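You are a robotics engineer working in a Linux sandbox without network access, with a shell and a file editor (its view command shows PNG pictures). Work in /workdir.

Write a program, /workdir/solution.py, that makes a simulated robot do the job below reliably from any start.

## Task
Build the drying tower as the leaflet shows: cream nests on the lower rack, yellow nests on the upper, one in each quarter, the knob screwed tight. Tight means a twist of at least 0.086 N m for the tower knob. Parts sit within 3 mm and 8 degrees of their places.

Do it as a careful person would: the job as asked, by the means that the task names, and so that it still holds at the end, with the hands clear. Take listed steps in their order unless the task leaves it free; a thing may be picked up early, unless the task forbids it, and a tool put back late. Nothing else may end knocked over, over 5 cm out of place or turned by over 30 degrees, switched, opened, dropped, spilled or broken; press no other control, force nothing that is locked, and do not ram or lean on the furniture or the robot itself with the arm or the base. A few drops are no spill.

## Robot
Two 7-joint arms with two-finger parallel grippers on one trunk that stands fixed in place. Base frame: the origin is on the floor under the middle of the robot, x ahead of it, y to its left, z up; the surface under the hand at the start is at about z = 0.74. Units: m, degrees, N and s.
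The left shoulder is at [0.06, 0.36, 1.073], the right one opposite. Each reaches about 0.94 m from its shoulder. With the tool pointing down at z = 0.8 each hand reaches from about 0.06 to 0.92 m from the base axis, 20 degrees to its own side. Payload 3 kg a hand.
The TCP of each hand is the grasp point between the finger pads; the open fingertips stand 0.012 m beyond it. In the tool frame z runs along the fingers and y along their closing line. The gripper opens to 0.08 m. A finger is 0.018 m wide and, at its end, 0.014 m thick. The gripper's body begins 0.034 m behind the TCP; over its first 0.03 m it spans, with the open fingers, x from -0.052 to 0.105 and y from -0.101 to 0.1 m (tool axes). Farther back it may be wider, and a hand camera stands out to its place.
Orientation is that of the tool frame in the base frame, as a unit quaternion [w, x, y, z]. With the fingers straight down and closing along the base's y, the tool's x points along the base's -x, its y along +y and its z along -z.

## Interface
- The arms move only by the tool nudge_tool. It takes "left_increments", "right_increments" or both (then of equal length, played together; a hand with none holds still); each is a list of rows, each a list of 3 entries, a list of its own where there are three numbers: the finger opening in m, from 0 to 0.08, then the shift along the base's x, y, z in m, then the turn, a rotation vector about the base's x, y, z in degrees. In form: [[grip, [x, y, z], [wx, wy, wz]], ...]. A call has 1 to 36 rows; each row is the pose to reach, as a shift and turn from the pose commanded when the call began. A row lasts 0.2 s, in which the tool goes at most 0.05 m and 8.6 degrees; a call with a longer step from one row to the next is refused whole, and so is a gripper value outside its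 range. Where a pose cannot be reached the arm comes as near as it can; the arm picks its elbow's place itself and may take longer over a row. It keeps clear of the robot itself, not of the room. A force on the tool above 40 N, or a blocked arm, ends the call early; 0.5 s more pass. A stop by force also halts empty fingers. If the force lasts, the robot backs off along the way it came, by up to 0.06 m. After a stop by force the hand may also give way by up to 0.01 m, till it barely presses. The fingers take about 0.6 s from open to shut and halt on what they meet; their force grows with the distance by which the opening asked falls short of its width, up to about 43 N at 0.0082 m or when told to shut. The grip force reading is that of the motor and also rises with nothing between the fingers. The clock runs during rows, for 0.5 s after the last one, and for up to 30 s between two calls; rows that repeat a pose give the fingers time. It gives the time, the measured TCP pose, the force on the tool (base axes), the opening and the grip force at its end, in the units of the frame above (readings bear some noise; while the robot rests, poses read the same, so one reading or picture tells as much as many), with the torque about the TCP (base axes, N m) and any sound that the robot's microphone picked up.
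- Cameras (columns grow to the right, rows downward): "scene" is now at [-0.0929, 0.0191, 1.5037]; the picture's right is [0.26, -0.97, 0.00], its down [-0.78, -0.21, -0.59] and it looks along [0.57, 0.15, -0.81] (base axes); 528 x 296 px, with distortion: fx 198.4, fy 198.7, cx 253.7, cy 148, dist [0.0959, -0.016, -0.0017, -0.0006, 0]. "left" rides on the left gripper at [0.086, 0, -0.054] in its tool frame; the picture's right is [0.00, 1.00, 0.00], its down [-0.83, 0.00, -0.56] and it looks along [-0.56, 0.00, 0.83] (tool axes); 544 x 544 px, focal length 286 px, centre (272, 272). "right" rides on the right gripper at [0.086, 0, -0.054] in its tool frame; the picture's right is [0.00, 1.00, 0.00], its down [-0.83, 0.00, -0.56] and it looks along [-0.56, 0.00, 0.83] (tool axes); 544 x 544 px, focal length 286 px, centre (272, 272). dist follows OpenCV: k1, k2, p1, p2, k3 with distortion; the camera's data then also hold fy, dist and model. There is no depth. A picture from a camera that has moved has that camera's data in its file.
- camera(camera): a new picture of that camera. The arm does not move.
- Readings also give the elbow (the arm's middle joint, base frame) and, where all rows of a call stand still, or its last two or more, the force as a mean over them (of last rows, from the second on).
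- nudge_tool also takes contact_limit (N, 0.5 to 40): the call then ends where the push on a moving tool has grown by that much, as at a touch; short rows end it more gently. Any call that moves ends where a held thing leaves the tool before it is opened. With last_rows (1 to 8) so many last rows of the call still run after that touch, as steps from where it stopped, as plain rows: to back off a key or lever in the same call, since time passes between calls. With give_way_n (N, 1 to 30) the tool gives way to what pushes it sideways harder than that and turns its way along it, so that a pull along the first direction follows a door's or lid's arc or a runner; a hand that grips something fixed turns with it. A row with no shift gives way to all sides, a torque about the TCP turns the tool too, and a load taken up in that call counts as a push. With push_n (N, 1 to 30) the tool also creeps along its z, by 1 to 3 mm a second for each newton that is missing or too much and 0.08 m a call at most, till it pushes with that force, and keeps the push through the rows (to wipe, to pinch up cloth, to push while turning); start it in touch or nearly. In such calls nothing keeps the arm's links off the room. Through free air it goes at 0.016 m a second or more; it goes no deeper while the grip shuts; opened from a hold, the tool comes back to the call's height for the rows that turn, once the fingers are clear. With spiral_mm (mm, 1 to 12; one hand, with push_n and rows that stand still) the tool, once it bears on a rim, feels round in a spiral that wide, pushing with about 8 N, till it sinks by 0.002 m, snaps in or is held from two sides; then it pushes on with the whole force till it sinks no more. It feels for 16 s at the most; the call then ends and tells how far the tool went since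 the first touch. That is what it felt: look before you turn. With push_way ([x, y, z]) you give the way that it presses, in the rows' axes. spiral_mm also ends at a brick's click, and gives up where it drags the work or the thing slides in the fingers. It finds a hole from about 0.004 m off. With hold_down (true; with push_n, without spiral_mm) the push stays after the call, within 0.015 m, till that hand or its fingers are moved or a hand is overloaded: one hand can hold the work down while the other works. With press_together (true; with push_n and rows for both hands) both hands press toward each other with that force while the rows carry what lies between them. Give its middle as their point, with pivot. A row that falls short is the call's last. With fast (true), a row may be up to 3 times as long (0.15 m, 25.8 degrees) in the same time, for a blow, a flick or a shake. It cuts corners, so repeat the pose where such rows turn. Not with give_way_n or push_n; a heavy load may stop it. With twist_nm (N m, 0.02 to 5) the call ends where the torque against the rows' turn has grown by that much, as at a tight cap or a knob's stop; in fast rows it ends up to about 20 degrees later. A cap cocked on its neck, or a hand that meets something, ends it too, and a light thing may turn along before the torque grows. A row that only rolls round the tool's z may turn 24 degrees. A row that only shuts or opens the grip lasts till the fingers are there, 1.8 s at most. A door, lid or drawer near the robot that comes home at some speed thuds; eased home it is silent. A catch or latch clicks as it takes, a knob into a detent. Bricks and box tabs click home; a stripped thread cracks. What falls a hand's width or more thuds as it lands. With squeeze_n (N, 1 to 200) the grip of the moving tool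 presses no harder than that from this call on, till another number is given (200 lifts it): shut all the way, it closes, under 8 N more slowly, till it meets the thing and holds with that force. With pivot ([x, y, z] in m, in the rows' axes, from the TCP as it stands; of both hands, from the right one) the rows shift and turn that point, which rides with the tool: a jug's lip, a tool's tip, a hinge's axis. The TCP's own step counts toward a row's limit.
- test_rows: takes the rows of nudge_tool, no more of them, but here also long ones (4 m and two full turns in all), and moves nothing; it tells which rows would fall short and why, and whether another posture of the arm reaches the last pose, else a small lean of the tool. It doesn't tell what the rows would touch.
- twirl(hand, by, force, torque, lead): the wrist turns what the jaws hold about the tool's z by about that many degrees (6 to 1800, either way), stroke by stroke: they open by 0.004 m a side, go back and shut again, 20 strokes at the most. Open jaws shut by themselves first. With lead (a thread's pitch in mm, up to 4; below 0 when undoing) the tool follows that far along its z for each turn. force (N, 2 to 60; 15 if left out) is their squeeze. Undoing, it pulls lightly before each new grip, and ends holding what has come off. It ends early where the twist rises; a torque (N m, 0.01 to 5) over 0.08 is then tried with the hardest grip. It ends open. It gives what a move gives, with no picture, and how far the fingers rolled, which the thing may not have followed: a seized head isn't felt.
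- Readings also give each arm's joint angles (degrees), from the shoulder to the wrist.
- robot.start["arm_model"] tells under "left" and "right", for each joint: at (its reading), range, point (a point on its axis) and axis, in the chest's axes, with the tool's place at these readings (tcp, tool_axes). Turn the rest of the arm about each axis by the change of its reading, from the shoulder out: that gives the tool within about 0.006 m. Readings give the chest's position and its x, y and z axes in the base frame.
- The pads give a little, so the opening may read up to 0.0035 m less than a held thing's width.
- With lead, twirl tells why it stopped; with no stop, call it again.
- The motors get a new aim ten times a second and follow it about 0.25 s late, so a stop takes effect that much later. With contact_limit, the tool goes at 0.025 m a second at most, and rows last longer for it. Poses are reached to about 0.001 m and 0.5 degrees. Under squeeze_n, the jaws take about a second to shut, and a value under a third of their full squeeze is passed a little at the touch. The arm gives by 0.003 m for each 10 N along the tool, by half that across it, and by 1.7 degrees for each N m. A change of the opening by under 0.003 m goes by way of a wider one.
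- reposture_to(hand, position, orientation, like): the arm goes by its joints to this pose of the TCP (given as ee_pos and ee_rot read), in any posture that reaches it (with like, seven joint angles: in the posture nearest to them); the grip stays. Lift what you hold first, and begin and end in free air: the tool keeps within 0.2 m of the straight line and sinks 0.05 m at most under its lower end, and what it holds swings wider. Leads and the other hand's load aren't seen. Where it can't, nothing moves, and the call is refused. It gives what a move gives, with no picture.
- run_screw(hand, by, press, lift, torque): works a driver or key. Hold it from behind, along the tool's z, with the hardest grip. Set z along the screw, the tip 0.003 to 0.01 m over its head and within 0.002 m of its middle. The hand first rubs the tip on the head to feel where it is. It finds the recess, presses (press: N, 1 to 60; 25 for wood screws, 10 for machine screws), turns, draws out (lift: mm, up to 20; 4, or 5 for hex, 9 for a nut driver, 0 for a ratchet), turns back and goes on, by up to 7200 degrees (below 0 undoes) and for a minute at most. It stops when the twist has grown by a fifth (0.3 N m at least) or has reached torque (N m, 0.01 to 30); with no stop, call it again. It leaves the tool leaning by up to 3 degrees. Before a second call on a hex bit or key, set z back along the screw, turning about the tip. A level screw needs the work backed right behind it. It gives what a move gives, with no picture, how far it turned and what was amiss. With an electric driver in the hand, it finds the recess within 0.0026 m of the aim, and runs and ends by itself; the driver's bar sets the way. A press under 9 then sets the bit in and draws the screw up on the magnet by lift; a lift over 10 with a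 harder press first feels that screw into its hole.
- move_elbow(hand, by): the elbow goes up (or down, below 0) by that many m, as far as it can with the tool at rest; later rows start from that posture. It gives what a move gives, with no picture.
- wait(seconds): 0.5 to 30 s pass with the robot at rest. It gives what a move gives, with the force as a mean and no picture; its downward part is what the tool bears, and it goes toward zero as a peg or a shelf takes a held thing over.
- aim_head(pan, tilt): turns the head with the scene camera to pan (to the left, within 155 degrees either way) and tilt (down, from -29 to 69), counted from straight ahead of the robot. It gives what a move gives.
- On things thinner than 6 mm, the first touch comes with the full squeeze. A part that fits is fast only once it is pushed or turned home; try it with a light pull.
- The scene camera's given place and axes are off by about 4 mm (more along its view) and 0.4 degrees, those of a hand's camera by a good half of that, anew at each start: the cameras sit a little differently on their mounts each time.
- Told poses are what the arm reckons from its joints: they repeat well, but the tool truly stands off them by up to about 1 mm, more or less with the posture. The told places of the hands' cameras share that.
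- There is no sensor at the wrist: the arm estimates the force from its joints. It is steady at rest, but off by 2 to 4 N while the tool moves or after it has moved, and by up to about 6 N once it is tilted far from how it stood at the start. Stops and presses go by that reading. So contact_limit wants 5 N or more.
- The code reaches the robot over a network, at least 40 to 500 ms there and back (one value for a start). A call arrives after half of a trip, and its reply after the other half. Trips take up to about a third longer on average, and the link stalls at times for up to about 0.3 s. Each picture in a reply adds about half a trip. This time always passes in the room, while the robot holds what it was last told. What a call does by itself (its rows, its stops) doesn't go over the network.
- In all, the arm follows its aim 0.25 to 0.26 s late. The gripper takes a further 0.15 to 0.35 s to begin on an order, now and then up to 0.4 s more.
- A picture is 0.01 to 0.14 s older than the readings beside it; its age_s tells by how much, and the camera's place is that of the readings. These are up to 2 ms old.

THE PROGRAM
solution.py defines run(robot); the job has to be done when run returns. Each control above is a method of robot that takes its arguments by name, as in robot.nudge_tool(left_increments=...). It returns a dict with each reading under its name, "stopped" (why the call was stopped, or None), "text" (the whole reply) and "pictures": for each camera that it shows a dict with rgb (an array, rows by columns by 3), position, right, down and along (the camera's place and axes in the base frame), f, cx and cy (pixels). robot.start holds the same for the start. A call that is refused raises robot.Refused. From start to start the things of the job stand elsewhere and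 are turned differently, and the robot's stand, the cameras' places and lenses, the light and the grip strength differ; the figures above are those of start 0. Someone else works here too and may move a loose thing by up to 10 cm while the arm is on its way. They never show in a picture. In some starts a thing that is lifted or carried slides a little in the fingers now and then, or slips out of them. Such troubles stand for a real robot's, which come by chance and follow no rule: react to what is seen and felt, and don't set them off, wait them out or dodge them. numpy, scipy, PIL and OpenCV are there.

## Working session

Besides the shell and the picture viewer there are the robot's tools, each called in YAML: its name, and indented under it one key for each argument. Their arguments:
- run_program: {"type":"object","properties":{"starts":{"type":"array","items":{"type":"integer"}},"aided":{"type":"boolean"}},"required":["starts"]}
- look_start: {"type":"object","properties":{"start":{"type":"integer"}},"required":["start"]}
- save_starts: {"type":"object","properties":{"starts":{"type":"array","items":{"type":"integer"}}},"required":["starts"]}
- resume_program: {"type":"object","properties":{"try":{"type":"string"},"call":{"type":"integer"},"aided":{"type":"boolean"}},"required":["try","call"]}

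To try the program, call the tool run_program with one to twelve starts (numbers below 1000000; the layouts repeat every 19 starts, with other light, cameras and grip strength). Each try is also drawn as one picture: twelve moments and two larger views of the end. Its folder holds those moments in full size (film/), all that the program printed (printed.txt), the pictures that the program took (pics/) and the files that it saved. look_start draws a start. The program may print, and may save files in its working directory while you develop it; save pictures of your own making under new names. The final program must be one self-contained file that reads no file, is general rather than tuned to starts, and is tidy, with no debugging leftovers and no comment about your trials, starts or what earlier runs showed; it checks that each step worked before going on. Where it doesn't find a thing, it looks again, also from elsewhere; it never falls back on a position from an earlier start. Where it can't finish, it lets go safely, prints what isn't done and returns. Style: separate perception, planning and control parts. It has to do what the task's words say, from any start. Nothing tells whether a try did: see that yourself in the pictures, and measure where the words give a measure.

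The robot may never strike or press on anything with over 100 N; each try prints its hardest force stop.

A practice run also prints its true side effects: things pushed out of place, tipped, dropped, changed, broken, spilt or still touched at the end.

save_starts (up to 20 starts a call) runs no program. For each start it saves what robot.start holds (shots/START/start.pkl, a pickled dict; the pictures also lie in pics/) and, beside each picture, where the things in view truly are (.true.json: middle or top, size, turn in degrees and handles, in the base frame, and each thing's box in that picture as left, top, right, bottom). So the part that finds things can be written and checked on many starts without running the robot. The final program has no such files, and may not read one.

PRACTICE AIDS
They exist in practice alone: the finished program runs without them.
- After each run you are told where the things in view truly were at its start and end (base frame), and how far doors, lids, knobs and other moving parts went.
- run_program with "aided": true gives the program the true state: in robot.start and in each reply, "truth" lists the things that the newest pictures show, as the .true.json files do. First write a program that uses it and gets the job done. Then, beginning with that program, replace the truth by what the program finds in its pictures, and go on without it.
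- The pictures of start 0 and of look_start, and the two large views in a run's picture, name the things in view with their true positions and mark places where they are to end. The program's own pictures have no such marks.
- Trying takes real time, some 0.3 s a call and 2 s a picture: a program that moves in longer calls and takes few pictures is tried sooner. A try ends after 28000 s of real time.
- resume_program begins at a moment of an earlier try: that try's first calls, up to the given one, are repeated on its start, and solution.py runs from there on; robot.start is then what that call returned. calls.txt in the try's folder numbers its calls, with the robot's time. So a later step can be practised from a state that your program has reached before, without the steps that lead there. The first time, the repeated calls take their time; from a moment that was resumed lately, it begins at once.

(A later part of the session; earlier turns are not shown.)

run_program:
  starts: [56,57,58,59,60,61,62,63,64,65,66,67]
  aided: true

```text
start 56: the program ran to its end; ended at 537 s after 244 calls; force stops 0; side effects: none; picture: runs/023_start56/film.png
truly, at the start (base frame, m): tower foot middle [0.544, 0.091, 0.796], turned -64.0 degrees; pink mesh rack middle [0.415, 0.404, 0.75], turned -89.0 degrees; cream steamed nest middle [0.369, 0.073, 0.748], turned 104.0 degrees; cream steamed nest middle [0.356, -0.194, 0.748], turned -144.0 degrees; cream steamed nest middle [0.389, -0.108, 0.748], turned 32.0 degrees; cream steamed nest middle [0.642, -0.096, 0.748], turned -107.0 degrees; pink mesh rack middle [0.653, 0.312, 0.75], turned 85.0 degrees; yellow steamed nest middle [0.695, 0.011, 0.748], turned -166.0 degrees; yellow steamed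 nest middle [0.489, -0.158, 0.748], turned 132.0 degrees; yellow steamed nest middle [0.524, -0.253, 0.748], turned -46.0 degrees; yellow steamed nest middle [0.661, -0.207, 0.748], turned 49.0 degrees; bamboo spacer middle [0.375, -0.024, 0.757], turned -114.0 degrees; tower knob middle [0.487, 0.276, 0.757], turned -97.0 degrees; lid middle [0.858, -0.5, 1.067], turned -80.0 degrees; ribbed sleeve middle [0.55, 0.58, 0.759], turned -90.0 degrees; sunflower oil bottle middle [0.858, -0.5, 0.936], turned -80.0 degrees
truly, at the end (base frame, m): tower foot middle [0.58, 0.059, 0.796], turned -64.0 degrees; pink mesh rack middle [0.415, 0.404, 0.75], turned -89.0 degrees; cream steamed nest middle [0.369, 0.073, 0.748], turned 104.0 degrees; cream steamed nest middle [0.356, -0.194, 0.748], turned -144.0 degrees; cream steamed nest middle [0.389, -0.108, 0.748], turned 32.0 degrees; cream steamed nest middle [0.642, -0.096, 0.748], turned -107.0 degrees; pink mesh rack middle [0.53, 0.109, 0.806], turned 149.0 degrees; yellow steamed nest middle [0.57, -0.125, 0.748], turned -135.0 degrees; yellow steamed nest middle [0.489, -0.158, 0.748], turned 132.0 degrees; yellow steamed nest middle [0.524, -0.253, 0.748], turned -46.0 degrees; yellow steamed nest middle [0.661, -0.207, 0.748], turned 49.0 degrees; bamboo spacer middle [0.375, -0.024, 0.757], turned -114.0 degrees; tower knob middle [0.487, 0.276, 0.757], turned -97.0 degrees; slotted ribbon die middle [0.44, 0.58, 0.747], turned -60.0 degrees; lid middle [0.638, -0.6, 0.888], turned -90.0 degrees; ribbed sleeve middle [0.55, 0.58, 0.759], turned -90.0 degrees
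troubles 11 | [244 537s] Not done: rack, cream nest, cream nest, cream nest, cream nest, spacer, rack, yellow nest, yellow nest, yellow nest, yellow nest, knob. | cpu 57

start 57: the program ran to its end; ended at 2721 s after 1116 calls; force stops 0; side effects: none; picture: runs/023_start57/film.png
truly, at the start (base frame, m): tower foot middle [0.574, 0.09, 0.796], turned -101.0 degrees; pink mesh rack middle [0.408, 0.353, 0.75], turned -90.0 degrees; cream steamed nest middle [0.369, -0.069, 0.748], turned 12.0 degrees; cream steamed nest middle [0.559, -0.09, 0.748], turned 50.0 degrees; cream steamed nest middle [0.437, 0.047, 0.748], turned -3.0 degrees; cream steamed nest middle [0.722, 0.038, 0.748], turned -102.0 degrees; pink mesh rack middle [0.642, 0.33, 0.75], turned -68.0 degrees; yellow steamed nest middle [0.471, -0.063, 0.748], turned -176.0 degrees; yellow steamed nest middle [0.371, -0.237, 0.748], turned 54.0 degrees; yellow steamed nest middle [0.636, -0.181, 0.748], turned -101.0 degrees; yellow steamed nest middle [0.795, -0.126, 0.748], turned 15.0 degrees; bamboo spacer middle [0.485, 0.209, 0.757], turned 74.0 degrees; tower knob middle [0.335, 0.094, 0.757], turned -47.0 degrees; ribbed sleeve middle [0.55, 0.58, 0.759], turned -90.0 degrees; slotted ribbon die middle [0.44, 0.58, 0.747], turned -60.0 degrees; sunflower oil bottle middle [0.858, -0.5, 0.936], turned -80.0 degrees
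truly, at the end (base frame, m): pink mesh rack middle [0.572, 0.092, 0.774], turned -93.0 degrees; cream steamed nest middle [0.533, 0.056, 0.776], turned -131.0 degrees; pink mesh rack middle [0.572, 0.091, 0.828], turned -92.0 degrees; yellow steamed nest middle [0.612, 0.126, 0.83], turned 177.0 degrees; yellow steamed nest middle [0.537, 0.13, 0.83], turned -112.0 degrees; yellow steamed nest middle [0.607, 0.054, 0.83], turned -158.0 degrees; yellow steamed nest middle [0.533, 0.055, 0.83], turned 143.0 degrees; tower knob middle [0.572, 0.091, 0.855], turned 119.0 degrees; slotted ribbon die middle [0.44, 0.58, 0.747], turned -60.0 degrees; lid middle [0.638, -0.6, 0.888], turned -90.0 degrees; ribbed sleeve middle [0.55, 0.58, 0.759], turned -90.0 degrees; brass noodle die middle [0.4, 0.66, 0.747], turned -90.0 degrees; sample tin middle [0.638, -0.6, 0.84], turned -90.0 degrees; pipe barrel middle [0.62, 0.67, 0.792], turned -90.0 degrees; lock ring middle [0.4, 0.75, 0.748], turned -90.0 degrees
troubles 9 | [1116 2721s] The tower is built and its knob is tight. | cpu 195

start 58: the program ran to its end; ended at 1305 s after 566 calls; force stops 0; side effects: none; picture: runs/023_start58/film.png
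truly, at the start (base frame, m): tower foot middle [0.474, 0.124, 0.796], turned -100.0 degrees; pink mesh rack middle [0.335, 0.395, 0.75], turned 100.0 degrees; cream steamed nest middle [0.374, -0.079, 0.748], turned 109.0 degrees; cream steamed nest middle [0.672, 0.142, 0.748], turned 85.0 degrees; cream steamed nest middle [0.357, -0.19, 0.748], turned -151.0 degrees; cream steamed nest middle [0.472, -0.188, 0.748], turned 34.0 degrees; pink mesh rack middle [0.569, 0.389, 0.75], turned -86.0 degrees; yellow steamed nest middle [0.561, -0.083, 0.748], turned 17.0 degrees; yellow steamed nest middle [0.328, 0.164, 0.748], turned 155.0 degrees; yellow steamed nest middle [0.646, 0.013, 0.748], turned -51.0 degrees; yellow steamed nest middle [0.692, -0.133, 0.748], turned 122.0 degrees; bamboo spacer middle [0.328, 0.024, 0.757], turned -100.0 degrees; tower knob middle [0.535, -0.003, 0.757], turned -150.0 degrees; ribbed sleeve middle [0.5, 0.63, 0.759], turned -90.0 degrees; slotted ribbon die middle [0.39, 0.63, 0.747], turned -60.0 degrees; leaflet middle [0.823, 0.188, 0.873], turned -90.0 degrees
truly, at the end (base frame, m): tower foot middle [0.472, 0.121, 0.796], turned -100.0 degrees; pink mesh rack middle [0.472, 0.12, 0.828], turned 89.0 degrees; cream steamed nest middle [0.434, 0.084, 0.776], turned -178.0 degrees; pink mesh rack middle [0.472, 0.121, 0.774], turned -91.0 degrees; yellow steamed nest middle [0.434, 0.083, 0.83], turned 61.0 degrees; yellow steamed nest middle [0.508, 0.083, 0.83], turned 130.0 degrees; yellow steamed nest middle [0.509, 0.157, 0.83], turned -17.0 degrees; yellow steamed nest middle [0.434, 0.158, 0.83], turned 137.0 degrees; tower knob middle [0.472, 0.121, 0.855], turned -158.0 degrees; lid middle [0.588, -0.55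, 0.888], turned -90.0 degrees; sample tin middle [0.588, -0.55, 0.84], turned -90.0 degrees; slotted ribbon die middle [0.39, 0.63, 0.747], turned -60.0 degrees; ribbed sleeve middle [0.5, 0.63, 0.759], turned -90.0 degrees; brass noodle die middle [0.35, 0.71, 0.747], turned -90.0 degrees; lid middle [0.808, -0.45, 1.067], turned -80.0 degrees; pipe barrel middle [0.57, 0.72, 0.792], turned -90.0 degrees
troubles 5 | [566 1305s] The tower is built and its knob is tight. | cpu 75

start 59: the program ran to its end; ended at 1854 s after 809 calls; force stops 0; side effects: none; picture: runs/023_start59/film.png
truly, at the start (base frame, m): tower foot middle [0.652, -0.061, 0.796], turned 154.0 degrees; pink mesh rack middle [0.444, 0.195, 0.75], turned -79.0 degrees; cream steamed nest middle [0.349, -0.223, 0.748], turned 168.0 degrees; cream steamed nest middle [0.352, -0.118, 0.748], turned -172.0 degrees; cream steamed nest middle [0.433, -0.368, 0.748], turned 160.0 degrees; cream steamed nest middle [0.631, -0.21, 0.748], turned 153.0 degrees; pink mesh rack middle [0.668, 0.262, 0.75], turned 1.0 degrees; yellow steamed nest middle [0.468, -0.271, 0.748], turned -29.0 degrees; yellow steamed nest middle [0.352, -0.303, 0.748], turned 69.0 degrees; yellow steamed nest middle [0.425, -0.119, 0.748], turned 86.0 degrees; yellow steamed nest middle [0.507, -0.172, 0.748], turned -42.0 degrees; bamboo spacer middle [0.606, 0.139, 0.757], turned 178.0 degrees; tower knob middle [0.461, -0.051, 0.757], turned -55.0 degrees; leaflet middle [0.886, -0.049, 0.873], turned -89.0 degrees; ribbed sleeve middle [0.55, 0.43, 0.759], turned -90.0 degrees
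truly, at the end (base frame, m): tower foot middle [0.65, -0.002, 0.796], turned 149.0 degrees; pink mesh rack middle [0.651, -0.002, 0.774], turned -97.0 degrees; cream steamed nest middle [0.61, -0.035, 0.776], turned 76.0 degrees; cream steamed nest middle [0.684, -0.044, 0.776], turned 168.0 degrees; cream steamed nest middle [0.619, 0.039, 0.776], turned 161.0 degrees; pink mesh rack middle [0.65, -0.002, 0.828], turned 83.0 degrees; yellow steamed nest middle [0.692, 0.03, 0.83], turned -32.0 degrees; yellow steamed nest middle [0.61, -0.034, 0.83], turned 5.0 degrees; yellow steamed nest middle [0.683, -0.042, 0.83], turned 4.0 degrees; yellow steamed nest middle [0.617, 0.04, 0.83], turned -23.0 degrees; tower knob middle [0.65, -0.002, 0.855], turned -76.0 degrees; slotted ribbon die middle [0.44, 0.43, 0.747], turned -60.0 degrees; brass noodle die middle [0.4, 0.51, 0.747], turned -90.0 degrees; ribbed sleeve middle [0.55, 0.43, 0.759], turned -90.0 degrees; lock ring middle [0.4, 0.6, 0.748], turned -90.0 degrees; pipe barrel middle [0.62, 0.52, 0.792], turned -90.0 degrees
troubles 9 | [809 1854s] The tower is built and its knob is tight. | cpu 127

start 60: the program ran to its end; ended at 1890 s after 858 calls; force stops 0; side effects: none; picture: runs/023_start60/film.png
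truly, at the start (base frame, m): tower foot middle [0.567, -0.051, 0.796], turned -59.0 degrees; pink mesh rack middle [0.47, 0.324, 0.75], turned -91.0 degrees; cream steamed nest middle [0.494, -0.353, 0.748], turned 138.0 degrees; cream steamed nest middle [0.742, -0.122, 0.748], turned 9.0 degrees; cream steamed nest middle [0.568, -0.243, 0.748], turned 118.0 degrees; cream steamed nest middle [0.79, -0.259, 0.748], turned -17.0 degrees; pink mesh rack middle [0.688, 0.266, 0.75], turned -92.0 degrees; yellow steamed nest middle [0.648, -0.305, 0.748], turned 88.0 degrees; yellow steamed nest middle [0.398, -0.277, 0.748], turned -82.0 degrees; yellow steamed nest middle [0.419, -0.141, 0.748], turned 103.0 degrees; yellow steamed nest middle [0.752, 0.121, 0.748], turned -170.0 degrees; bamboo spacer middle [0.408, 0.123, 0.757], turned 31.0 degrees; tower knob middle [0.502, 0.148, 0.757], turned -6.0 degrees; ribbed sleeve middle [0.6, 0.48, 0.759], turned -90.0 degrees; slotted ribbon die middle [0.49, 0.48, 0.747], turned -60.0 degrees; pipe barrel middle [0.67, 0.57, 0.792], turned -90.0 degrees
truly, at the end (base frame, m): tower foot middle [0.563, -0.05, 0.796], turned -65.0 degrees; pink mesh rack middle [0.564, -0.05, 0.828], turned 174.0 degrees; cream steamed nest middle [0.597, -0.091, 0.776], turned -179.0 degrees; cream steamed nest middle [0.532, -0.009, 0.776], turned 147.0 degrees; cream steamed nest middle [0.524, -0.083, 0.776], turned 140.0 degrees; pink mesh rack middle [0.564, -0.05, 0.774], turned -96.0 degrees; yellow steamed nest middle [0.53, -0.008, 0.83], turned 99.0 degrees; yellow steamed nest middle [0.597, -0.09, 0.83], turned -152.0 degrees; yellow steamed nest middle [0.604, -0.017, 0.83], turned 116.0 degrees; yellow steamed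 nest middle [0.523, -0.084, 0.83], turned 69.0 degrees; tower knob middle [0.563, -0.05, 0.855], turned 111.0 degrees; slotted ribbon die middle [0.49, 0.48, 0.747], turned -60.0 degrees; brass noodle die middle [0.45, 0.56, 0.747], turned -90.0 degrees; ribbed sleeve middle [0.6, 0.48, 0.759], turned -90.0 degrees; lock ring middle [0.45, 0.65, 0.748], turned -90.0 degrees; pipe barrel middle [0.67, 0.57, 0.792], turned -90.0 degrees
troubles 10 | [858 1890s] The tower is built and its knob is tight. | cpu 113

start 61: the program ran to its end; ended at 1265 s after 532 calls; force stops 0; side effects: none; picture: runs/023_start61/film.png
truly, at the start (base frame, m): tower foot middle [0.652, 0.087, 0.796], turned -60.0 degrees; pink mesh rack middle [0.421, 0.39, 0.75], turned -95.0 degrees; cream steamed nest middle [0.393, -0.087, 0.748], turned 61.0 degrees; cream steamed nest middle [0.479, 0.025, 0.748], turned -165.0 degrees; cream steamed nest middle [0.497, 0.101, 0.748], turned 90.0 degrees; cream steamed nest middle [0.566, -0.099, 0.748], turned -80.0 degrees; pink mesh rack middle [0.633, 0.355, 0.75], turned -72.0 degrees; yellow steamed nest middle [0.553, -0.185, 0.748], turned -111.0 degrees; yellow steamed nest middle [0.344, -0.192, 0.748], turned 132.0 degrees; yellow steamed nest middle [0.659, -0.135, 0.748], turned 27.0 degrees; yellow steamed nest middle [0.621, -0.269, 0.748], turned -32.0 degrees; bamboo spacer middle [0.392, 0.08, 0.757], turned 79.0 degrees; tower knob middle [0.334, 0.112, 0.757], turned 107.0 degrees; ribbed sleeve middle [0.55, 0.58, 0.759], turned -90.0 degrees; slotted ribbon die middle [0.44, 0.58, 0.747], turned -60.0 degrees; pipe barrel middle [0.62, 0.67, 0.792], turned -90.0 degrees
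truly, at the end (base frame, m): tower foot middle [0.623, 0.094, 0.796], turned -67.0 degrees; pink mesh rack middle [0.623, 0.094, 0.828], turned -96.0 degrees; cream steamed nest middle [0.583, 0.061, 0.776], turned 50.0 degrees; cream steamed nest middle [0.591, 0.136, 0.776], turned -72.0 degrees; pink mesh rack middle [0.624, 0.094, 0.774], turned -96.0 degrees; yellow steamed nest middle [0.656, 0.054, 0.83], turned -112.0 degrees; yellow steamed nest middle [0.583, 0.061, 0.83], turned 120.0 degrees; yellow steamed nest middle [0.663, 0.127, 0.83], turned 37.0 degrees; yellow steamed nest middle [0.592, 0.135, 0.83], turned 177.0 degrees; tower knob middle [0.623, 0.094, 0.855], turned 84.0 degrees; slotted ribbon die middle [0.44, 0.58, 0.747], turned -60.0 degrees; lid middle [0.638, -0.6, 0.888], turned -90.0 degrees; ribbed sleeve middle [0.55, 0.58, 0.759], turned -90.0 degrees; brass noodle die middle [0.4, 0.66, 0.747], turned -90.0 degrees; sample tin middle [0.638, -0.6, 0.84], turned -90.0 degrees; pipe barrel middle [0.62, 0.67, 0.792], turned -90.0 degrees
troubles 5 | [532 1265s] The tower is built and its knob is tight. | cpu 65

start 62: the program ran to its end; ended at 1534 s after 643 calls; force stops 0; side effects: none; picture: runs/023_start62/film.png
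truly, at the start (base frame, m): tower foot middle [0.789, 0.085, 0.796], turned 158.0 degrees; pink mesh rack middle [0.538, 0.293, 0.75], turned 111.0 degrees; cream steamed nest middle [0.516, -0.069, 0.748], turned -159.0 degrees; cream steamed nest middle [0.718, -0.074, 0.748], turned -64.0 degrees; cream steamed nest middle [0.511, -0.288, 0.748], turned -122.0 degrees; cream steamed nest middle [0.772, -0.264, 0.748], turned -19.0 degrees; pink mesh rack middle [0.792, 0.34, 0.75], turned -80.0 degrees; yellow steamed nest middle [0.594, -0.155, 0.748], turned -161.0 degrees; yellow steamed nest middle [0.82, -0.149, 0.748], turned -175.0 degrees; yellow steamed nest middle [0.677, -0.186, 0.748], turned -112.0 degrees; yellow steamed nest middle [0.652, 0.037, 0.748], turned 0.0 degrees; bamboo spacer middle [0.628, 0.1, 0.757], turned 155.0 degrees; tower knob middle [0.545, 0.072, 0.757], turned -90.0 degrees; slotted ribbon die middle [0.59, 0.53, 0.747], turned -60.0 degrees
truly, at the end (base frame, m): tower foot middle [0.66, 0.039, 0.796], turned 163.0 degrees; pink mesh rack middle [0.66, 0.039, 0.828], turned -175.0 degrees; cream steamed nest middle [0.7, 0.007, 0.776], turned 161.0 degrees; cream steamed nest middle [0.626, -0.001, 0.776], turned -162.0 degrees; cream steamed nest middle [0.62, 0.074, 0.776], turned -8.0 degrees; pink mesh rack middle [0.66, 0.039, 0.774], turned -85.0 degrees; yellow steamed nest middle [0.621, 0.074, 0.83], turned -161.0 degrees; yellow steamed nest middle [0.626, -0.001, 0.83], turned -128.0 degrees; yellow steamed nest middle [0.695, 0.079, 0.83], turned -72.0 degrees; yellow steamed nest middle [0.701, 0.006, 0.83], turned -119.0 degrees; tower knob middle [0.66, 0.039, 0.855], turned 178.0 degrees; slotted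 ribbon die middle [0.59, 0.53, 0.747], turned -60.0 degrees; brass noodle die middle [0.55, 0.61, 0.747], turned -90.0 degrees; lock ring middle [0.55, 0.7, 0.748], turned -90.0 degrees; ribbed sleeve middle [0.7, 0.53, 0.759], turned -90.0 degrees
troubles 7 | [643 1534s] The tower is built and its knob is tight. | cpu 84

start 63: the program ran to its end; ended at 1753 s after 691 calls; force stops 0; side effects: none; picture: runs/023_start63/film.png
truly, at the start (base frame, m): tower foot middle [0.679, -0.023, 0.796], turned 88.0 degrees; pink mesh rack middle [0.525, 0.304, 0.75], turned -84.0 degrees; cream steamed nest middle [0.455, -0.1, 0.748], turned 88.0 degrees; cream steamed nest middle [0.611, -0.299, 0.748], turned -102.0 degrees; cream steamed nest middle [0.519, -0.231, 0.748], turned -106.0 degrees; cream steamed nest middle [0.532, 0.103, 0.748], turned -4.0 degrees; pink mesh rack middle [0.738, 0.271, 0.75], turned -73.0 degrees; yellow steamed nest middle [0.781, -0.22, 0.748], turned -22.0 degrees; yellow steamed nest middle [0.436, -0.244, 0.748], turned -40.0 degrees; yellow steamed nest middle [0.802, -0.001, 0.748], turned -124.0 degrees; yellow steamed nest middle [0.814, -0.11, 0.748], turned -105.0 degrees; bamboo spacer middle [0.615, -0.147, 0.757], turned -177.0 degrees; tower knob middle [0.43, 0.025, 0.757], turned -27.0 degrees; ribbed sleeve middle [0.65, 0.53, 0.759], turned -90.0 degrees; slotted ribbon die middle [0.54, 0.53, 0.747], turned -60.0 degrees; pipe barrel middle [0.72, 0.62, 0.792], turned -90.0 degrees
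truly, at the end (base frame, m): tower foot middle [0.677, -0.024, 0.796], turned 84.0 degrees; pink mesh rack middle [0.677, -0.023, 0.828], turned -93.0 degrees; cream steamed nest middle [0.637, -0.058, 0.776], turned 70.0 degrees; cream steamed nest middle [0.643, 0.016, 0.776], turned 130.0 degrees; cream steamed nest middle [0.713, -0.063, 0.776], turned -154.0 degrees; pink mesh rack middle [0.677, -0.024, 0.774], turned -3.0 degrees; yellow steamed nest middle [0.642, 0.016, 0.83], turned -59.0 degrees; yellow steamed nest middle [0.713, -0.062, 0.83], turned -47.0 degrees; yellow steamed nest middle [0.717, 0.011, 0.83], turned 120.0 degrees; yellow steamed nest middle [0.639, -0.058, 0.83], turned -52.0 degrees; tower knob middle [0.677, -0.024, 0.855], turned -48.0 degrees; slotted ribbon die middle [0.54, 0.53, 0.747], turned -60.0 degrees; brass noodle die middle [0.5, 0.61, 0.747], turned -90.0 degrees; ribbed sleeve middle [0.65, 0.53, 0.759], turned -90.0 degrees; lock ring middle [0.5, 0.7, 0.748], turned -90.0 degrees; lid middle [0.738, -0.65, 0.888], turned -90.0 degrees
troubles 5 | [691 1753s] The tower is built and its knob is tight. | cpu 87

start 64: the program ran to its end; ended at 1369 s after 559 calls; force stops 0; side effects: none; picture: runs/023_start64/film.png
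truly, at the start (base frame, m): tower foot middle [0.642, -0.087, 0.796], turned 98.0 degrees; pink mesh rack middle [0.416, 0.223, 0.75], turned -93.0 degrees; cream steamed nest middle [0.505, 0.031, 0.748], turned 106.0 degrees; cream steamed nest middle [0.46, -0.053, 0.748], turned -34.0 degrees; cream steamed nest middle [0.527, -0.341, 0.748], turned -123.0 degrees; cream steamed nest middle [0.69, -0.28, 0.748], turned -153.0 degrees; pink mesh rack middle [0.653, 0.142, 0.75], turned -90.0 degrees; yellow steamed nest middle [0.362, -0.039, 0.748], turned 133.0 degrees; yellow steamed nest middle [0.438, -0.384, 0.748], turned 166.0 degrees; yellow steamed nest middle [0.609, -0.356, 0.748], turned 179.0 degrees; yellow steamed nest middle [0.501, -0.227, 0.748], turned 149.0 degrees; bamboo spacer middle [0.376, 0.036, 0.757], turned -107.0 degrees; tower knob middle [0.421, -0.234, 0.757], turned -95.0 degrees
truly, at the end (base frame, m): tower foot middle [0.641, -0.087, 0.796], turned 96.0 degrees; pink mesh rack middle [0.641, -0.087, 0.828], turned -91.0 degrees; cream steamed nest middle [0.603, -0.124, 0.776], turned 30.0 degrees; cream steamed nest middle [0.677, -0.126, 0.776], turned -88.0 degrees; cream steamed nest middle [0.606, -0.049, 0.776], turned -154.0 degrees; pink mesh rack middle [0.641, -0.087, 0.774], turned -92.0 degrees; yellow steamed nest middle [0.676, -0.126, 0.83], turned 126.0 degrees; yellow steamed nest middle [0.603, -0.124, 0.83], turned 95.0 degrees; yellow steamed nest middle [0.679, -0.051, 0.83], turned 156.0 degrees; yellow steamed nest middle [0.604, -0.05, 0.83], turned 102.0 degrees; tower knob middle [0.641, -0.087, 0.855], turned -162.0 degrees; slotted ribbon die middle [0.44, 0.43, 0.747], turned -60.0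 degrees; brass noodle die middle [0.4, 0.51, 0.747], turned -90.0 degrees; ribbed sleeve middle [0.55, 0.43, 0.759], turned -90.0 degrees; lock ring middle [0.4, 0.6, 0.748], turned -90.0 degrees; pipe barrel middle [0.62, 0.52, 0.792], turned -90.0 degrees
troubles 6 | [559 1369s] The tower is built and its knob is tight. | cpu 68

start 65: the program ran to its end; ended at 1463 s after 582 calls; force stops 0; side effects: none; picture: runs/023_start65/film.png
truly, at the start (base frame, m): tower foot middle [0.63, 0.0, 0.796], turned -112.0 degrees; pink mesh rack middle [0.58, 0.251, 0.75], turned -86.0 degrees; cream steamed nest middle [0.485, -0.141, 0.748], turned -21.0 degrees; cream steamed nest middle [0.631, -0.361, 0.748], turned -119.0 degrees; cream steamed nest middle [0.712, -0.258, 0.748], turned -91.0 degrees; cream steamed nest middle [0.774, -0.028, 0.748], turned 15.0 degrees; pink mesh rack middle [0.793, 0.205, 0.75], turned 5.0 degrees; yellow steamed nest middle [0.647, -0.161, 0.748], turned 168.0 degrees; yellow steamed nest middle [0.529, -0.242, 0.748], turned 177.0 degrees; yellow steamed nest middle [0.783, -0.196, 0.748], turned 84.0 degrees; yellow steamed nest middle [0.905, -0.299, 0.748], turned 74.0 degrees; bamboo spacer middle [0.488, -0.057, 0.757], turned 37.0 degrees; tower knob middle [0.636, -0.276, 0.757], turned -138.0 degrees
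truly, at the end (base frame, m): tower foot middle [0.626, 0.0, 0.796], turned -114.0 degrees; pink mesh rack middle [0.626, 0.0, 0.774], turned -93.0 degrees; cream steamed nest middle [0.588, -0.035, 0.776], turned 171.0 degrees; cream steamed nest middle [0.661, -0.04, 0.776], turned -108.0 degrees; cream steamed nest middle [0.592, 0.038, 0.776], turned -123.0 degrees; pink mesh rack middle [0.627, 0.0, 0.828], turned 87.0 degrees; yellow steamed nest middle [0.587, -0.035, 0.83], turned -91.0 degrees; yellow steamed nest middle [0.592, 0.039, 0.83], turned -171.0 degrees; yellow steamed nest middle [0.662, -0.039, 0.83], turned 76.0 degrees; yellow steamed nest middle [0.665, 0.036, 0.83], turned -14.0 degrees; tower knob middle [0.626, 0.0, 0.855], turned -159.0 degrees; brass noodle die middle [0.55, 0.56, 0.747], turned -90.0 degrees; slotted ribbon die middle [0.59, 0.48, 0.747], turned -60.0 degrees; lock ring middle [0.55, 0.65, 0.748], turned -90.0 degrees; ribbed sleeve middle [0.7, 0.48, 0.759], turned -90.0 degrees
troubles 5 | [582 1463s] The tower is built and its knob is tight. | cpu 71

start 66: the program ran to its end; ended at 1232 s after 541 calls; force stops 0; side effects: none; picture: runs/023_start66/film.png
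truly, at the start (base frame, m): tower foot middle [0.548, 0.047, 0.796], turned -95.0 degrees; pink mesh rack middle [0.414, 0.372, 0.75], turned -12.0 degrees; cream steamed nest middle [0.41, 0.019, 0.748], turned 159.0 degrees; cream steamed nest middle [0.684, -0.118, 0.748], turned 107.0 degrees; cream steamed nest middle [0.45, -0.241, 0.748], turned 160.0 degrees; cream steamed nest middle [0.73, -0.233, 0.748], turned 68.0 degrees; pink mesh rack middle [0.652, 0.284, 0.75], turned -91.0 degrees; yellow steamed nest middle [0.632, -0.211, 0.748], turned 3.0 degrees; yellow steamed nest middle [0.451, -0.089, 0.748], turned 15.0 degrees; yellow steamed nest middle [0.365, -0.238, 0.748], turned -97.0 degrees; yellow steamed nest middle [0.583, -0.083, 0.748], turned -168.0 degrees; bamboo spacer middle [0.518, 0.194, 0.757], turned 167.0 degrees; tower knob middle [0.391, 0.133, 0.757], turned 37.0 degrees; leaflet middle [0.869, 0.05, 0.873], turned -90.0 degrees; lid middle [0.858, -0.55, 1.067], turned -80.0 degrees; ribbed sleeve middle [0.55, 0.53, 0.759], turned -90.0 degrees
truly, at the end (base frame, m): tower foot middle [0.606, 0.056, 0.796], turned -94.0 degrees; pink mesh rack middle [0.606, 0.056, 0.828], turned 1.0 degrees; cream steamed nest middle [0.57, 0.092, 0.776], turned -97.0 degrees; cream steamed nest middle [0.571, 0.018, 0.776], turned 104.0 degrees; pink mesh rack middle [0.606, 0.056, 0.774], turned -89.0 degrees; yellow steamed nest middle [0.57, 0.017, 0.83], turned 19.0 degrees; yellow steamed nest middle [0.643, 0.093, 0.83], turned 12.0 degrees; yellow steamed nest middle [0.569, 0.093, 0.83], turned -101.0 degrees; yellow steamed nest middle [0.644, 0.02, 0.83], turned -141.0 degrees; tower knob middle [0.367, 0.141, 0.756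], turned -141.0 degrees; brass noodle die middle [0.4, 0.61, 0.747], turned -90.0 degrees; pipe barrel middle [0.62, 0.62, 0.792], turned -90.0 degrees; lock ring middle [0.4, 0.7, 0.748], turned -90.0 degrees
troubles 14 | [541 1232s] Not done: knob. | cpu 71

start 67: the program ran to its end; ended at 2297 s after 886 calls; force stops 0; side effects: none; picture: runs/023_start67/film.png
truly, at the start (base frame, m): tower foot middle [0.628, 0.185, 0.796], turned -12.0 degrees; pink mesh rack middle [0.518, 0.468, 0.75], turned -94.0 degrees; cream steamed nest middle [0.488, -0.002, 0.748], turned -26.0 degrees; cream steamed nest middle [0.764, 0.02, 0.748], turned 64.0 degrees; cream steamed nest middle [0.687, -0.078, 0.748], turned -68.0 degrees; cream steamed nest middle [0.768, 0.163, 0.748], turned -135.0 degrees; pink mesh rack middle [0.772, 0.464, 0.75], turned -81.0 degrees; yellow steamed nest middle [0.576, 0.023, 0.748], turned 158.0 degrees; yellow steamed nest middle [0.524, -0.12, 0.748], turned -53.0 degrees; yellow steamed nest middle [0.673, 0.016, 0.748], turned -102.0 degrees; yellow steamed nest middle [0.751, -0.155, 0.748], turned 176.0 degrees; bamboo spacer middle [0.457, 0.263, 0.757], turned -104.0 degrees; tower knob middle [0.475, 0.15, 0.757], turned 3.0 degrees; slotted ribbon die middle [0.54, 0.63, 0.747], turned -60.0 degrees; ribbed sleeve middle [0.65, 0.63, 0.759], turned -90.0 degrees; leaflet middle [0.972, 0.106, 0.873], turned -91.0 degrees
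truly, at the end (base frame, m): tower foot middle [0.59, 0.13, 0.796], turned -12.0 degrees; pink mesh rack middle [0.589, 0.13, 0.774], turned -90.0 degrees; cream steamed nest middle [0.626, 0.092, 0.776], turned -90.0 degrees; cream steamed nest middle [0.627, 0.166, 0.776], turned 98.0 degrees; cream steamed nest middle [0.553, 0.168, 0.776], turned -83.0 degrees; cream steamed nest middle [0.552, 0.094, 0.776], turned -130.0 degrees; pink mesh rack middle [0.647, 0.233, 0.782], turned -75.0 degrees; yellow steamed nest middle [0.6, -0.094, 0.748], turned 169.0 degrees; yellow steamed nest middle [0.524, -0.12, 0.748], turned -53.0 degrees; yellow steamed nest middle [0.718, -0.047, 0.748], turned -131.0 degrees; yellow steamed nest middle [0.751, -0.155, 0.748], turned 176.0 degrees; bamboo spacer middle [0.589, 0.129, 0.801], turned -109.0 degrees; tower knob middle [0.465, 0.265, 0.757], turned -37.0 degrees; slotted ribbon die middle [0.54, 0.63, 0.747], turned -60.0 degrees; lid middle [0.738, -0.55, 0.888], turned -90.0 degrees; brass noodle die middle [0.5, 0.71, 0.747], turned -90.0 degrees
troubles 11 | [886 2297s] Not done: cream nest, cream nest, cream nest, cream nest, rack, yellow nest, yellow nest, yellow nest, yellow nest, knob. | cpu 459
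```

```bash
cd /workdir; export OMP_NUM_THREADS=1 OPENBLAS_NUM_THREADS=1; grep -c "is built" /tmp/m3.txt; grep -v "is built\|Moving\|Bringing\|^seed\|nests max [01]\." /tmp/m3.txt | head -20; grep -v stock runs/023_start56/log.txt | cut -c1-170 | head -40; echo; grep -v stock runs/023_start66/log.txt | cut -c1-170 | tail -24; echo;  grep -v stock runs/023_start67/log.txt | cut -c1-170 | tail -60 | head -45
```

```text
56
  [47 97s] Trouble: neither hand can move the foot.
  [58 119s] Trouble: neither hand can move the foot.
  [68 140s] Trouble: neither hand can move the foot.
  [78 160s] Trouble: neither hand can move the foot.
  [88 180s] Trouble: neither hand can move the foot.
  [98 201s] Trouble: neither hand can move the foot.
  [108 221s] Trouble: neither hand can move the foot.
  [118 242s] Trouble: neither hand can move the foot.
  [128 262s] Trouble: neither hand can move the foot.
  [138 282s] Trouble: neither hand can move the foot.
  [148 303s] Trouble: neither hand can move the foot.
  [158 323s] Trouble: neither hand can move the foot.
  [168 344s] Trouble: neither hand can move the foot.
  [169 348s] Not done: rack, cream nest, cream nest, cream nest, cream nest, spacer, rack, yellow nest, yellow nest, yellow nest, yellow nest, knob.
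2 13 ('nests max 462.8', [('foo', 0.74)]) 71s
  [199 373s] Trouble: something new lies by the rack.
  [290 514s] Trouble: the yellow nest has moved.
  [279 490s] Trouble: no yellow nest can be taken and put on.
  [311 564s] Trouble: no yellow nest can be taken and put on.
  [343 638s] Trouble: no yellow nest can be taken and put on.
[34 73s] Moving a yellow nest aside.
[67 148s] INJECTED DROP rack [  0.544   0.092   0.891 -44.922   0.424]
[67 148s] Trouble: the rack was let go.
[85 186s] fallen rack [0.526 0.126 0.819] (array([0.5179, 0.1218, 0.8183]), array([-0.55,  0.57,  0.61]))
[85 186s] Moving a rack aside.
[94 206s] Trouble: the right hand fell short of its goal.
[95 208s] Trouble: the right hand fell short of its goal.
[104 217s] Trouble: the rack does not stand where it was set down.
[123 261s] fallen rack [0.533 0.118 0.808] (array([0.5292, 0.1127, 0.8094]), array([-0.41,  0.54,  0.74]))
[123 261s] Moving a rack aside.
[132 280s] Trouble: the right hand fell short of its goal.
[133 282s] Trouble: the right hand fell short of its goal.
[142 292s] Trouble: the rack does not stand where it was set down.
[161 334s] fallen rack [0.53  0.108 0.808] (array([0.5362, 0.1043, 0.8096]), array([-0.5 ,  0.45,  0.74]))
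[161 334s] Moving a rack aside.
[168 356s] Trouble: the left hand fell short of its goal.
[185 394s] fallen rack [0.531 0.108 0.809] (array([0.5365, 0.1042, 0.8097]), array([-0.5 ,  0.45,  0.74]))
[185 394s] Moving a rack aside.
[189 401s] Trouble: the hand touched something on its way to the rack.
[207 441s] fallen rack [0.524 0.111 0.808] (array([0.5304, 0.1102, 0.8072]), array([-0.49,  0.42,  0.76]))
[207 441s] Moving a rack aside.
[214 461s] Trouble: the left hand fell short of its goal.
[233 504s] fallen rack [0.524 0.111 0.808] (array([0.5303, 0.1101, 0.8073]), array([-0.49,  0.42,  0.76]))
[233 504s] Moving a rack aside.
[240 525s] Trouble: the left hand fell short of its goal.
[244 537s] Not done: rack, cream nest, cream nest, cream nest, cream nest, spacer, rack, yellow nest, yellow nest, yellow nest, yellow nest, knob.

[414 925s] Trouble: the knob slipped out of the fingers.
[434 970s] fallen knob [0.316 0.149 0.758] (array([0.3159, 0.149 , 0.7584]), array([ 0.02,  0.03, -1.  ]))
[440 992s] A yellow nest lies 1.1 mm from its place.
[449 1016s] A yellow nest lies 1.0 mm from its place.
[453 1023s] A yellow nest lies 1.8 mm from its place.
[462 1048s] A yellow nest lies 1.0 mm from its place.
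[462 1048s] Moving a knob aside.
[474 1078s] INJECTED DROP knob [   0.316    0.152    0.796 -119.991   22.051]
[474 1078s] Trouble: the knob was let go.
[493 1124s] fallen knob [0.315 0.15  0.758] (array([0.3151, 0.1501, 0.7576]), array([ 0.,  0., -1.]))
[497 1138s] A yellow nest lies 1.0 mm from its place.
[506 1164s] A yellow nest lies 0.8 mm from its place.
[510 1172s] A yellow nest lies 1.6 mm from its place.
[518 1193s] A yellow nest lies 1.1 mm from its place.
[518 1193s] Moving a knob aside.
[534 1224s] Trouble: the right hand fell short of its goal.
[535 1225s] Trouble: the right hand fell short of its goal.
[536 1226s] Trouble: the right hand fell short of its goal.
[537 1227s] Trouble: the right hand fell short of its goal.
[538 1228s] Trouble: the right hand fell short of its goal.
[539 1230s] Trouble: the right hand fell short of its goal.
[540 1230s] Trouble: the right hand fell short of its goal.
[541 1232s] Trouble: the right hand fell short of its goal.
[541 1232s] Not done: knob.

[33 75s] Moving a yellow nest aside.
[53 129s] Moving the foot to where both hands can work on it.
[85 182s] The rack went 9.0 mm down the rod.
[100 203s] INJECTED DROP cream nest [ 4.8700e-01 -1.0000e-03  8.0500e-01  2.0394e+01 -4.1000e-02]
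[100 203s] Trouble: the cream nest was let go.
[133 270s] A cream nest lies 1.2 mm from its place.
[152 306s] A cream nest lies 0.9 mm from its place.
[176 352s] A cream nest lies 1.1 mm from its place.
[198 392s] A cream nest lies 0.3 mm from its place.
[210 418s] INJECTED DROP spacer [  0.589   0.131   0.905 -70.21    0.226]
[210 418s] Trouble: the spacer was let go.
[225 452s] fallen spacer [0.589 0.13  0.796] (array([0.5901, 0.1291, 0.7991]), array([0., 0., 1.]))
[225 452s] Moving a spacer aside.
[259 526s] fallen spacer [ 0.48  -0.019  0.758] (array([ 0.4795, -0.0187,  0.7557]), array([0., 0., 1.]))
[265 544s] A cream nest lies 0.2 mm from its place.
[271 559s] A cream nest lies 0.8 mm from its place.
[279 580s] A cream nest lies 0.9 mm from its place.
[287 600s] A cream nest lies 1.1 mm from its place.
[305 633s] The spacer went 8.3 mm down the rod.
[311 641s] Moving a yellow nest aside.
[326 664s] Moving a knob aside.
[338 689s] INJECTED DROP knob [  0.465   0.265   0.817 -59.746   0.114]
[338 689s] Trouble: the knob was let go.
[356 732s] fallen knob [0.463 0.266 0.768] (array([0.4647, 0.2656, 0.7571]), array([0., 0., 1.]))
[362 753s] A cream nest lies 0.3 mm from its place.
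[368 769s] A cream nest lies 0.8 mm from its place.
[378 796s] A cream nest lies 0.8 mm from its place.
[385 814s] A cream nest lies 0.9 mm from its place.
[399 842s] INJECTED DROP rack [ 6.08000e-01  1.64000e-01  8.92000e-01 -1.34099e+02 -8.90000e-02]
[399 842s] Trouble: the rack was let go.
[416 884s] fallen rack [0.65  0.254 0.785] (array([0.6467, 0.234 , 0.7822]), array([0.15, 0.33, 0.93]))
[441 956s] fallen rack [0.647 0.231 0.783] (array([0.6465, 0.234 , 0.7825]), array([0.15, 0.33, 0.93]))
[465 1032s] fallen rack [0.661 0.252 0.771] (array([0.6465, 0.2343, 0.7826]), array([0.15, 0.33, 0.93]))
[467 1038s] Trouble: the tower is not where it was.
[485 1082s] fallen rack [0.65  0.255 0.785] (array([0.6467, 0.2339, 0.7824]), array([0.15, 0.33, 0.93]))
[510 1155s] fallen rack [0.647 0.231 0.783] (array([0.6466, 0.2341, 0.7828]), array([0.15, 0.33, 0.93]))
[534 1230s] fallen rack [0.661 0.252 0.771] (array([0.6465, 0.234 , 0.7826]), array([0.15, 0.33, 0.93]))
[538 1243s] Trouble: the tower is not where it was.
[556 1289s] fallen rack [0.651 0.254 0.785] (array([0.6467, 0.2341, 0.7827]), array([0.15, 0.33, 0.93]))
[581 1365s] fallen rack [0.647 0.231 0.783] (array([0.6468, 0.2339, 0.7827]), array([0.15, 0.33, 0.93]))
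[605 1445s] fallen rack [0.661 0.252 0.77 ] (array([0.6466, 0.234 , 0.7826]), array([0.15, 0.33, 0.93]))
[609 1457s] Trouble: the tower is not where it was.
[627 1503s] fallen rack [0.65  0.255 0.784] (array([0.6464, 0.2339, 0.7824]), array([0.15, 0.32, 0.93]))
[650 1570s] fallen rack [0.647 0.231 0.783] (array([0.6468, 0.2342, 0.7828]), array([0.15, 0.33, 0.93]))
[674 1649s] fallen rack [0.661 0.252 0.77 ] (array([0.6467, 0.234 , 0.7826]), array([0.15, 0.33, 0.93]))
```

```bash
cd /workdir; export OMP_NUM_THREADS=1 OPENBLAS_NUM_THREADS=1; python3 dev/final.py runs/023_* | cut -c1-120; cat runs/023_*/log.txt | grep Trouble | sed 's/^[^T]*Trouble: //' | sort | uniq -c | sort -rn
```

```text
023_start56 
023_start57 c1.0(2) c0.9(2) c1.0(2) c1.0(2) y1.0(2) y0.6(2) y1.6(2) y1.8(2)
023_start58 c0.8(3) c0.6(3) c0.2(3) c0.5(3) y0.2(3) y0.2(3) y1.2(3) y0.7(3)
023_start59 c1.0(3) c1.3(3) c1.6(3) c1.2(3) y0.6(3) y1.0(3) y0.9(3) y1.1(3)
023_start60 c1.2(3) c1.6(3) c0.4(3) c0.5(3) y0.5(3) y1.4(3) y0.9(3) y0.6(3)
023_start61 c1.0(3) c0.4(3) c0.4(3) c1.5(3) y1.6(3) y0.6(3) y0.5(3) y1.5(3)
023_start62 c0.9(3) c0.2(3) c1.5(3) c0.6(3) y0.6(3) y0.9(3) y0.6(3) y0.5(3)
023_start63 c0.8(3) c1.4(3) c1.2(3) c1.2(3) y0.3(3) y0.9(3) y0.6(3) y1.2(3)
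023_start64 c1.2(2) c1.3(2) c0.9(2) c0.7(2) y0.7(2) y1.0(2) y1.8(2) y0.7(2)
023_start65 c0.8(3) c0.6(3) c1.1(3) c0.1(3) y0.4(3) y1.1(3) y0.4(3) y0.7(3)
023_start66 c1.8(9) c1.5(9) c0.6(9) c1.7(9) y1.3(9) y0.5(9) y0.9(9) y0.9(9)
023_start67 c1.4(4) c1.1(4) c0.9(4) c1.4(4)
n 84 rms 1.02 top [1.6 1.6 1.7 1.8 1.8 1.8]
     12 the right hand fell short of its goal.
     12 the rack was let go.
     11 the knob was let go.
     11 the cream nest was let go.
     10 the yellow nest was let go.
     10 the spacer was let go.
      9 the tower is not where it was.
      4 the knob does not stand where it was set down.
      3 the spacer slipped out of the fingers.
      3 the left hand fell short of its goal.
      2 the yellow nest slipped out of the fingers.
      2 the rack slipped out of the fingers.
      2 the rack does not stand where it was set down.
      1 the knob slipped out of the fingers.
      1 the hand touched something on its way to the spacer.
      1 the hand touched something on its way to the rack.
      1 the fingers shut to 0 mm, not on the spacer.
      1 the cream nest is not where it was.
      1 the cream nest has moved.
```

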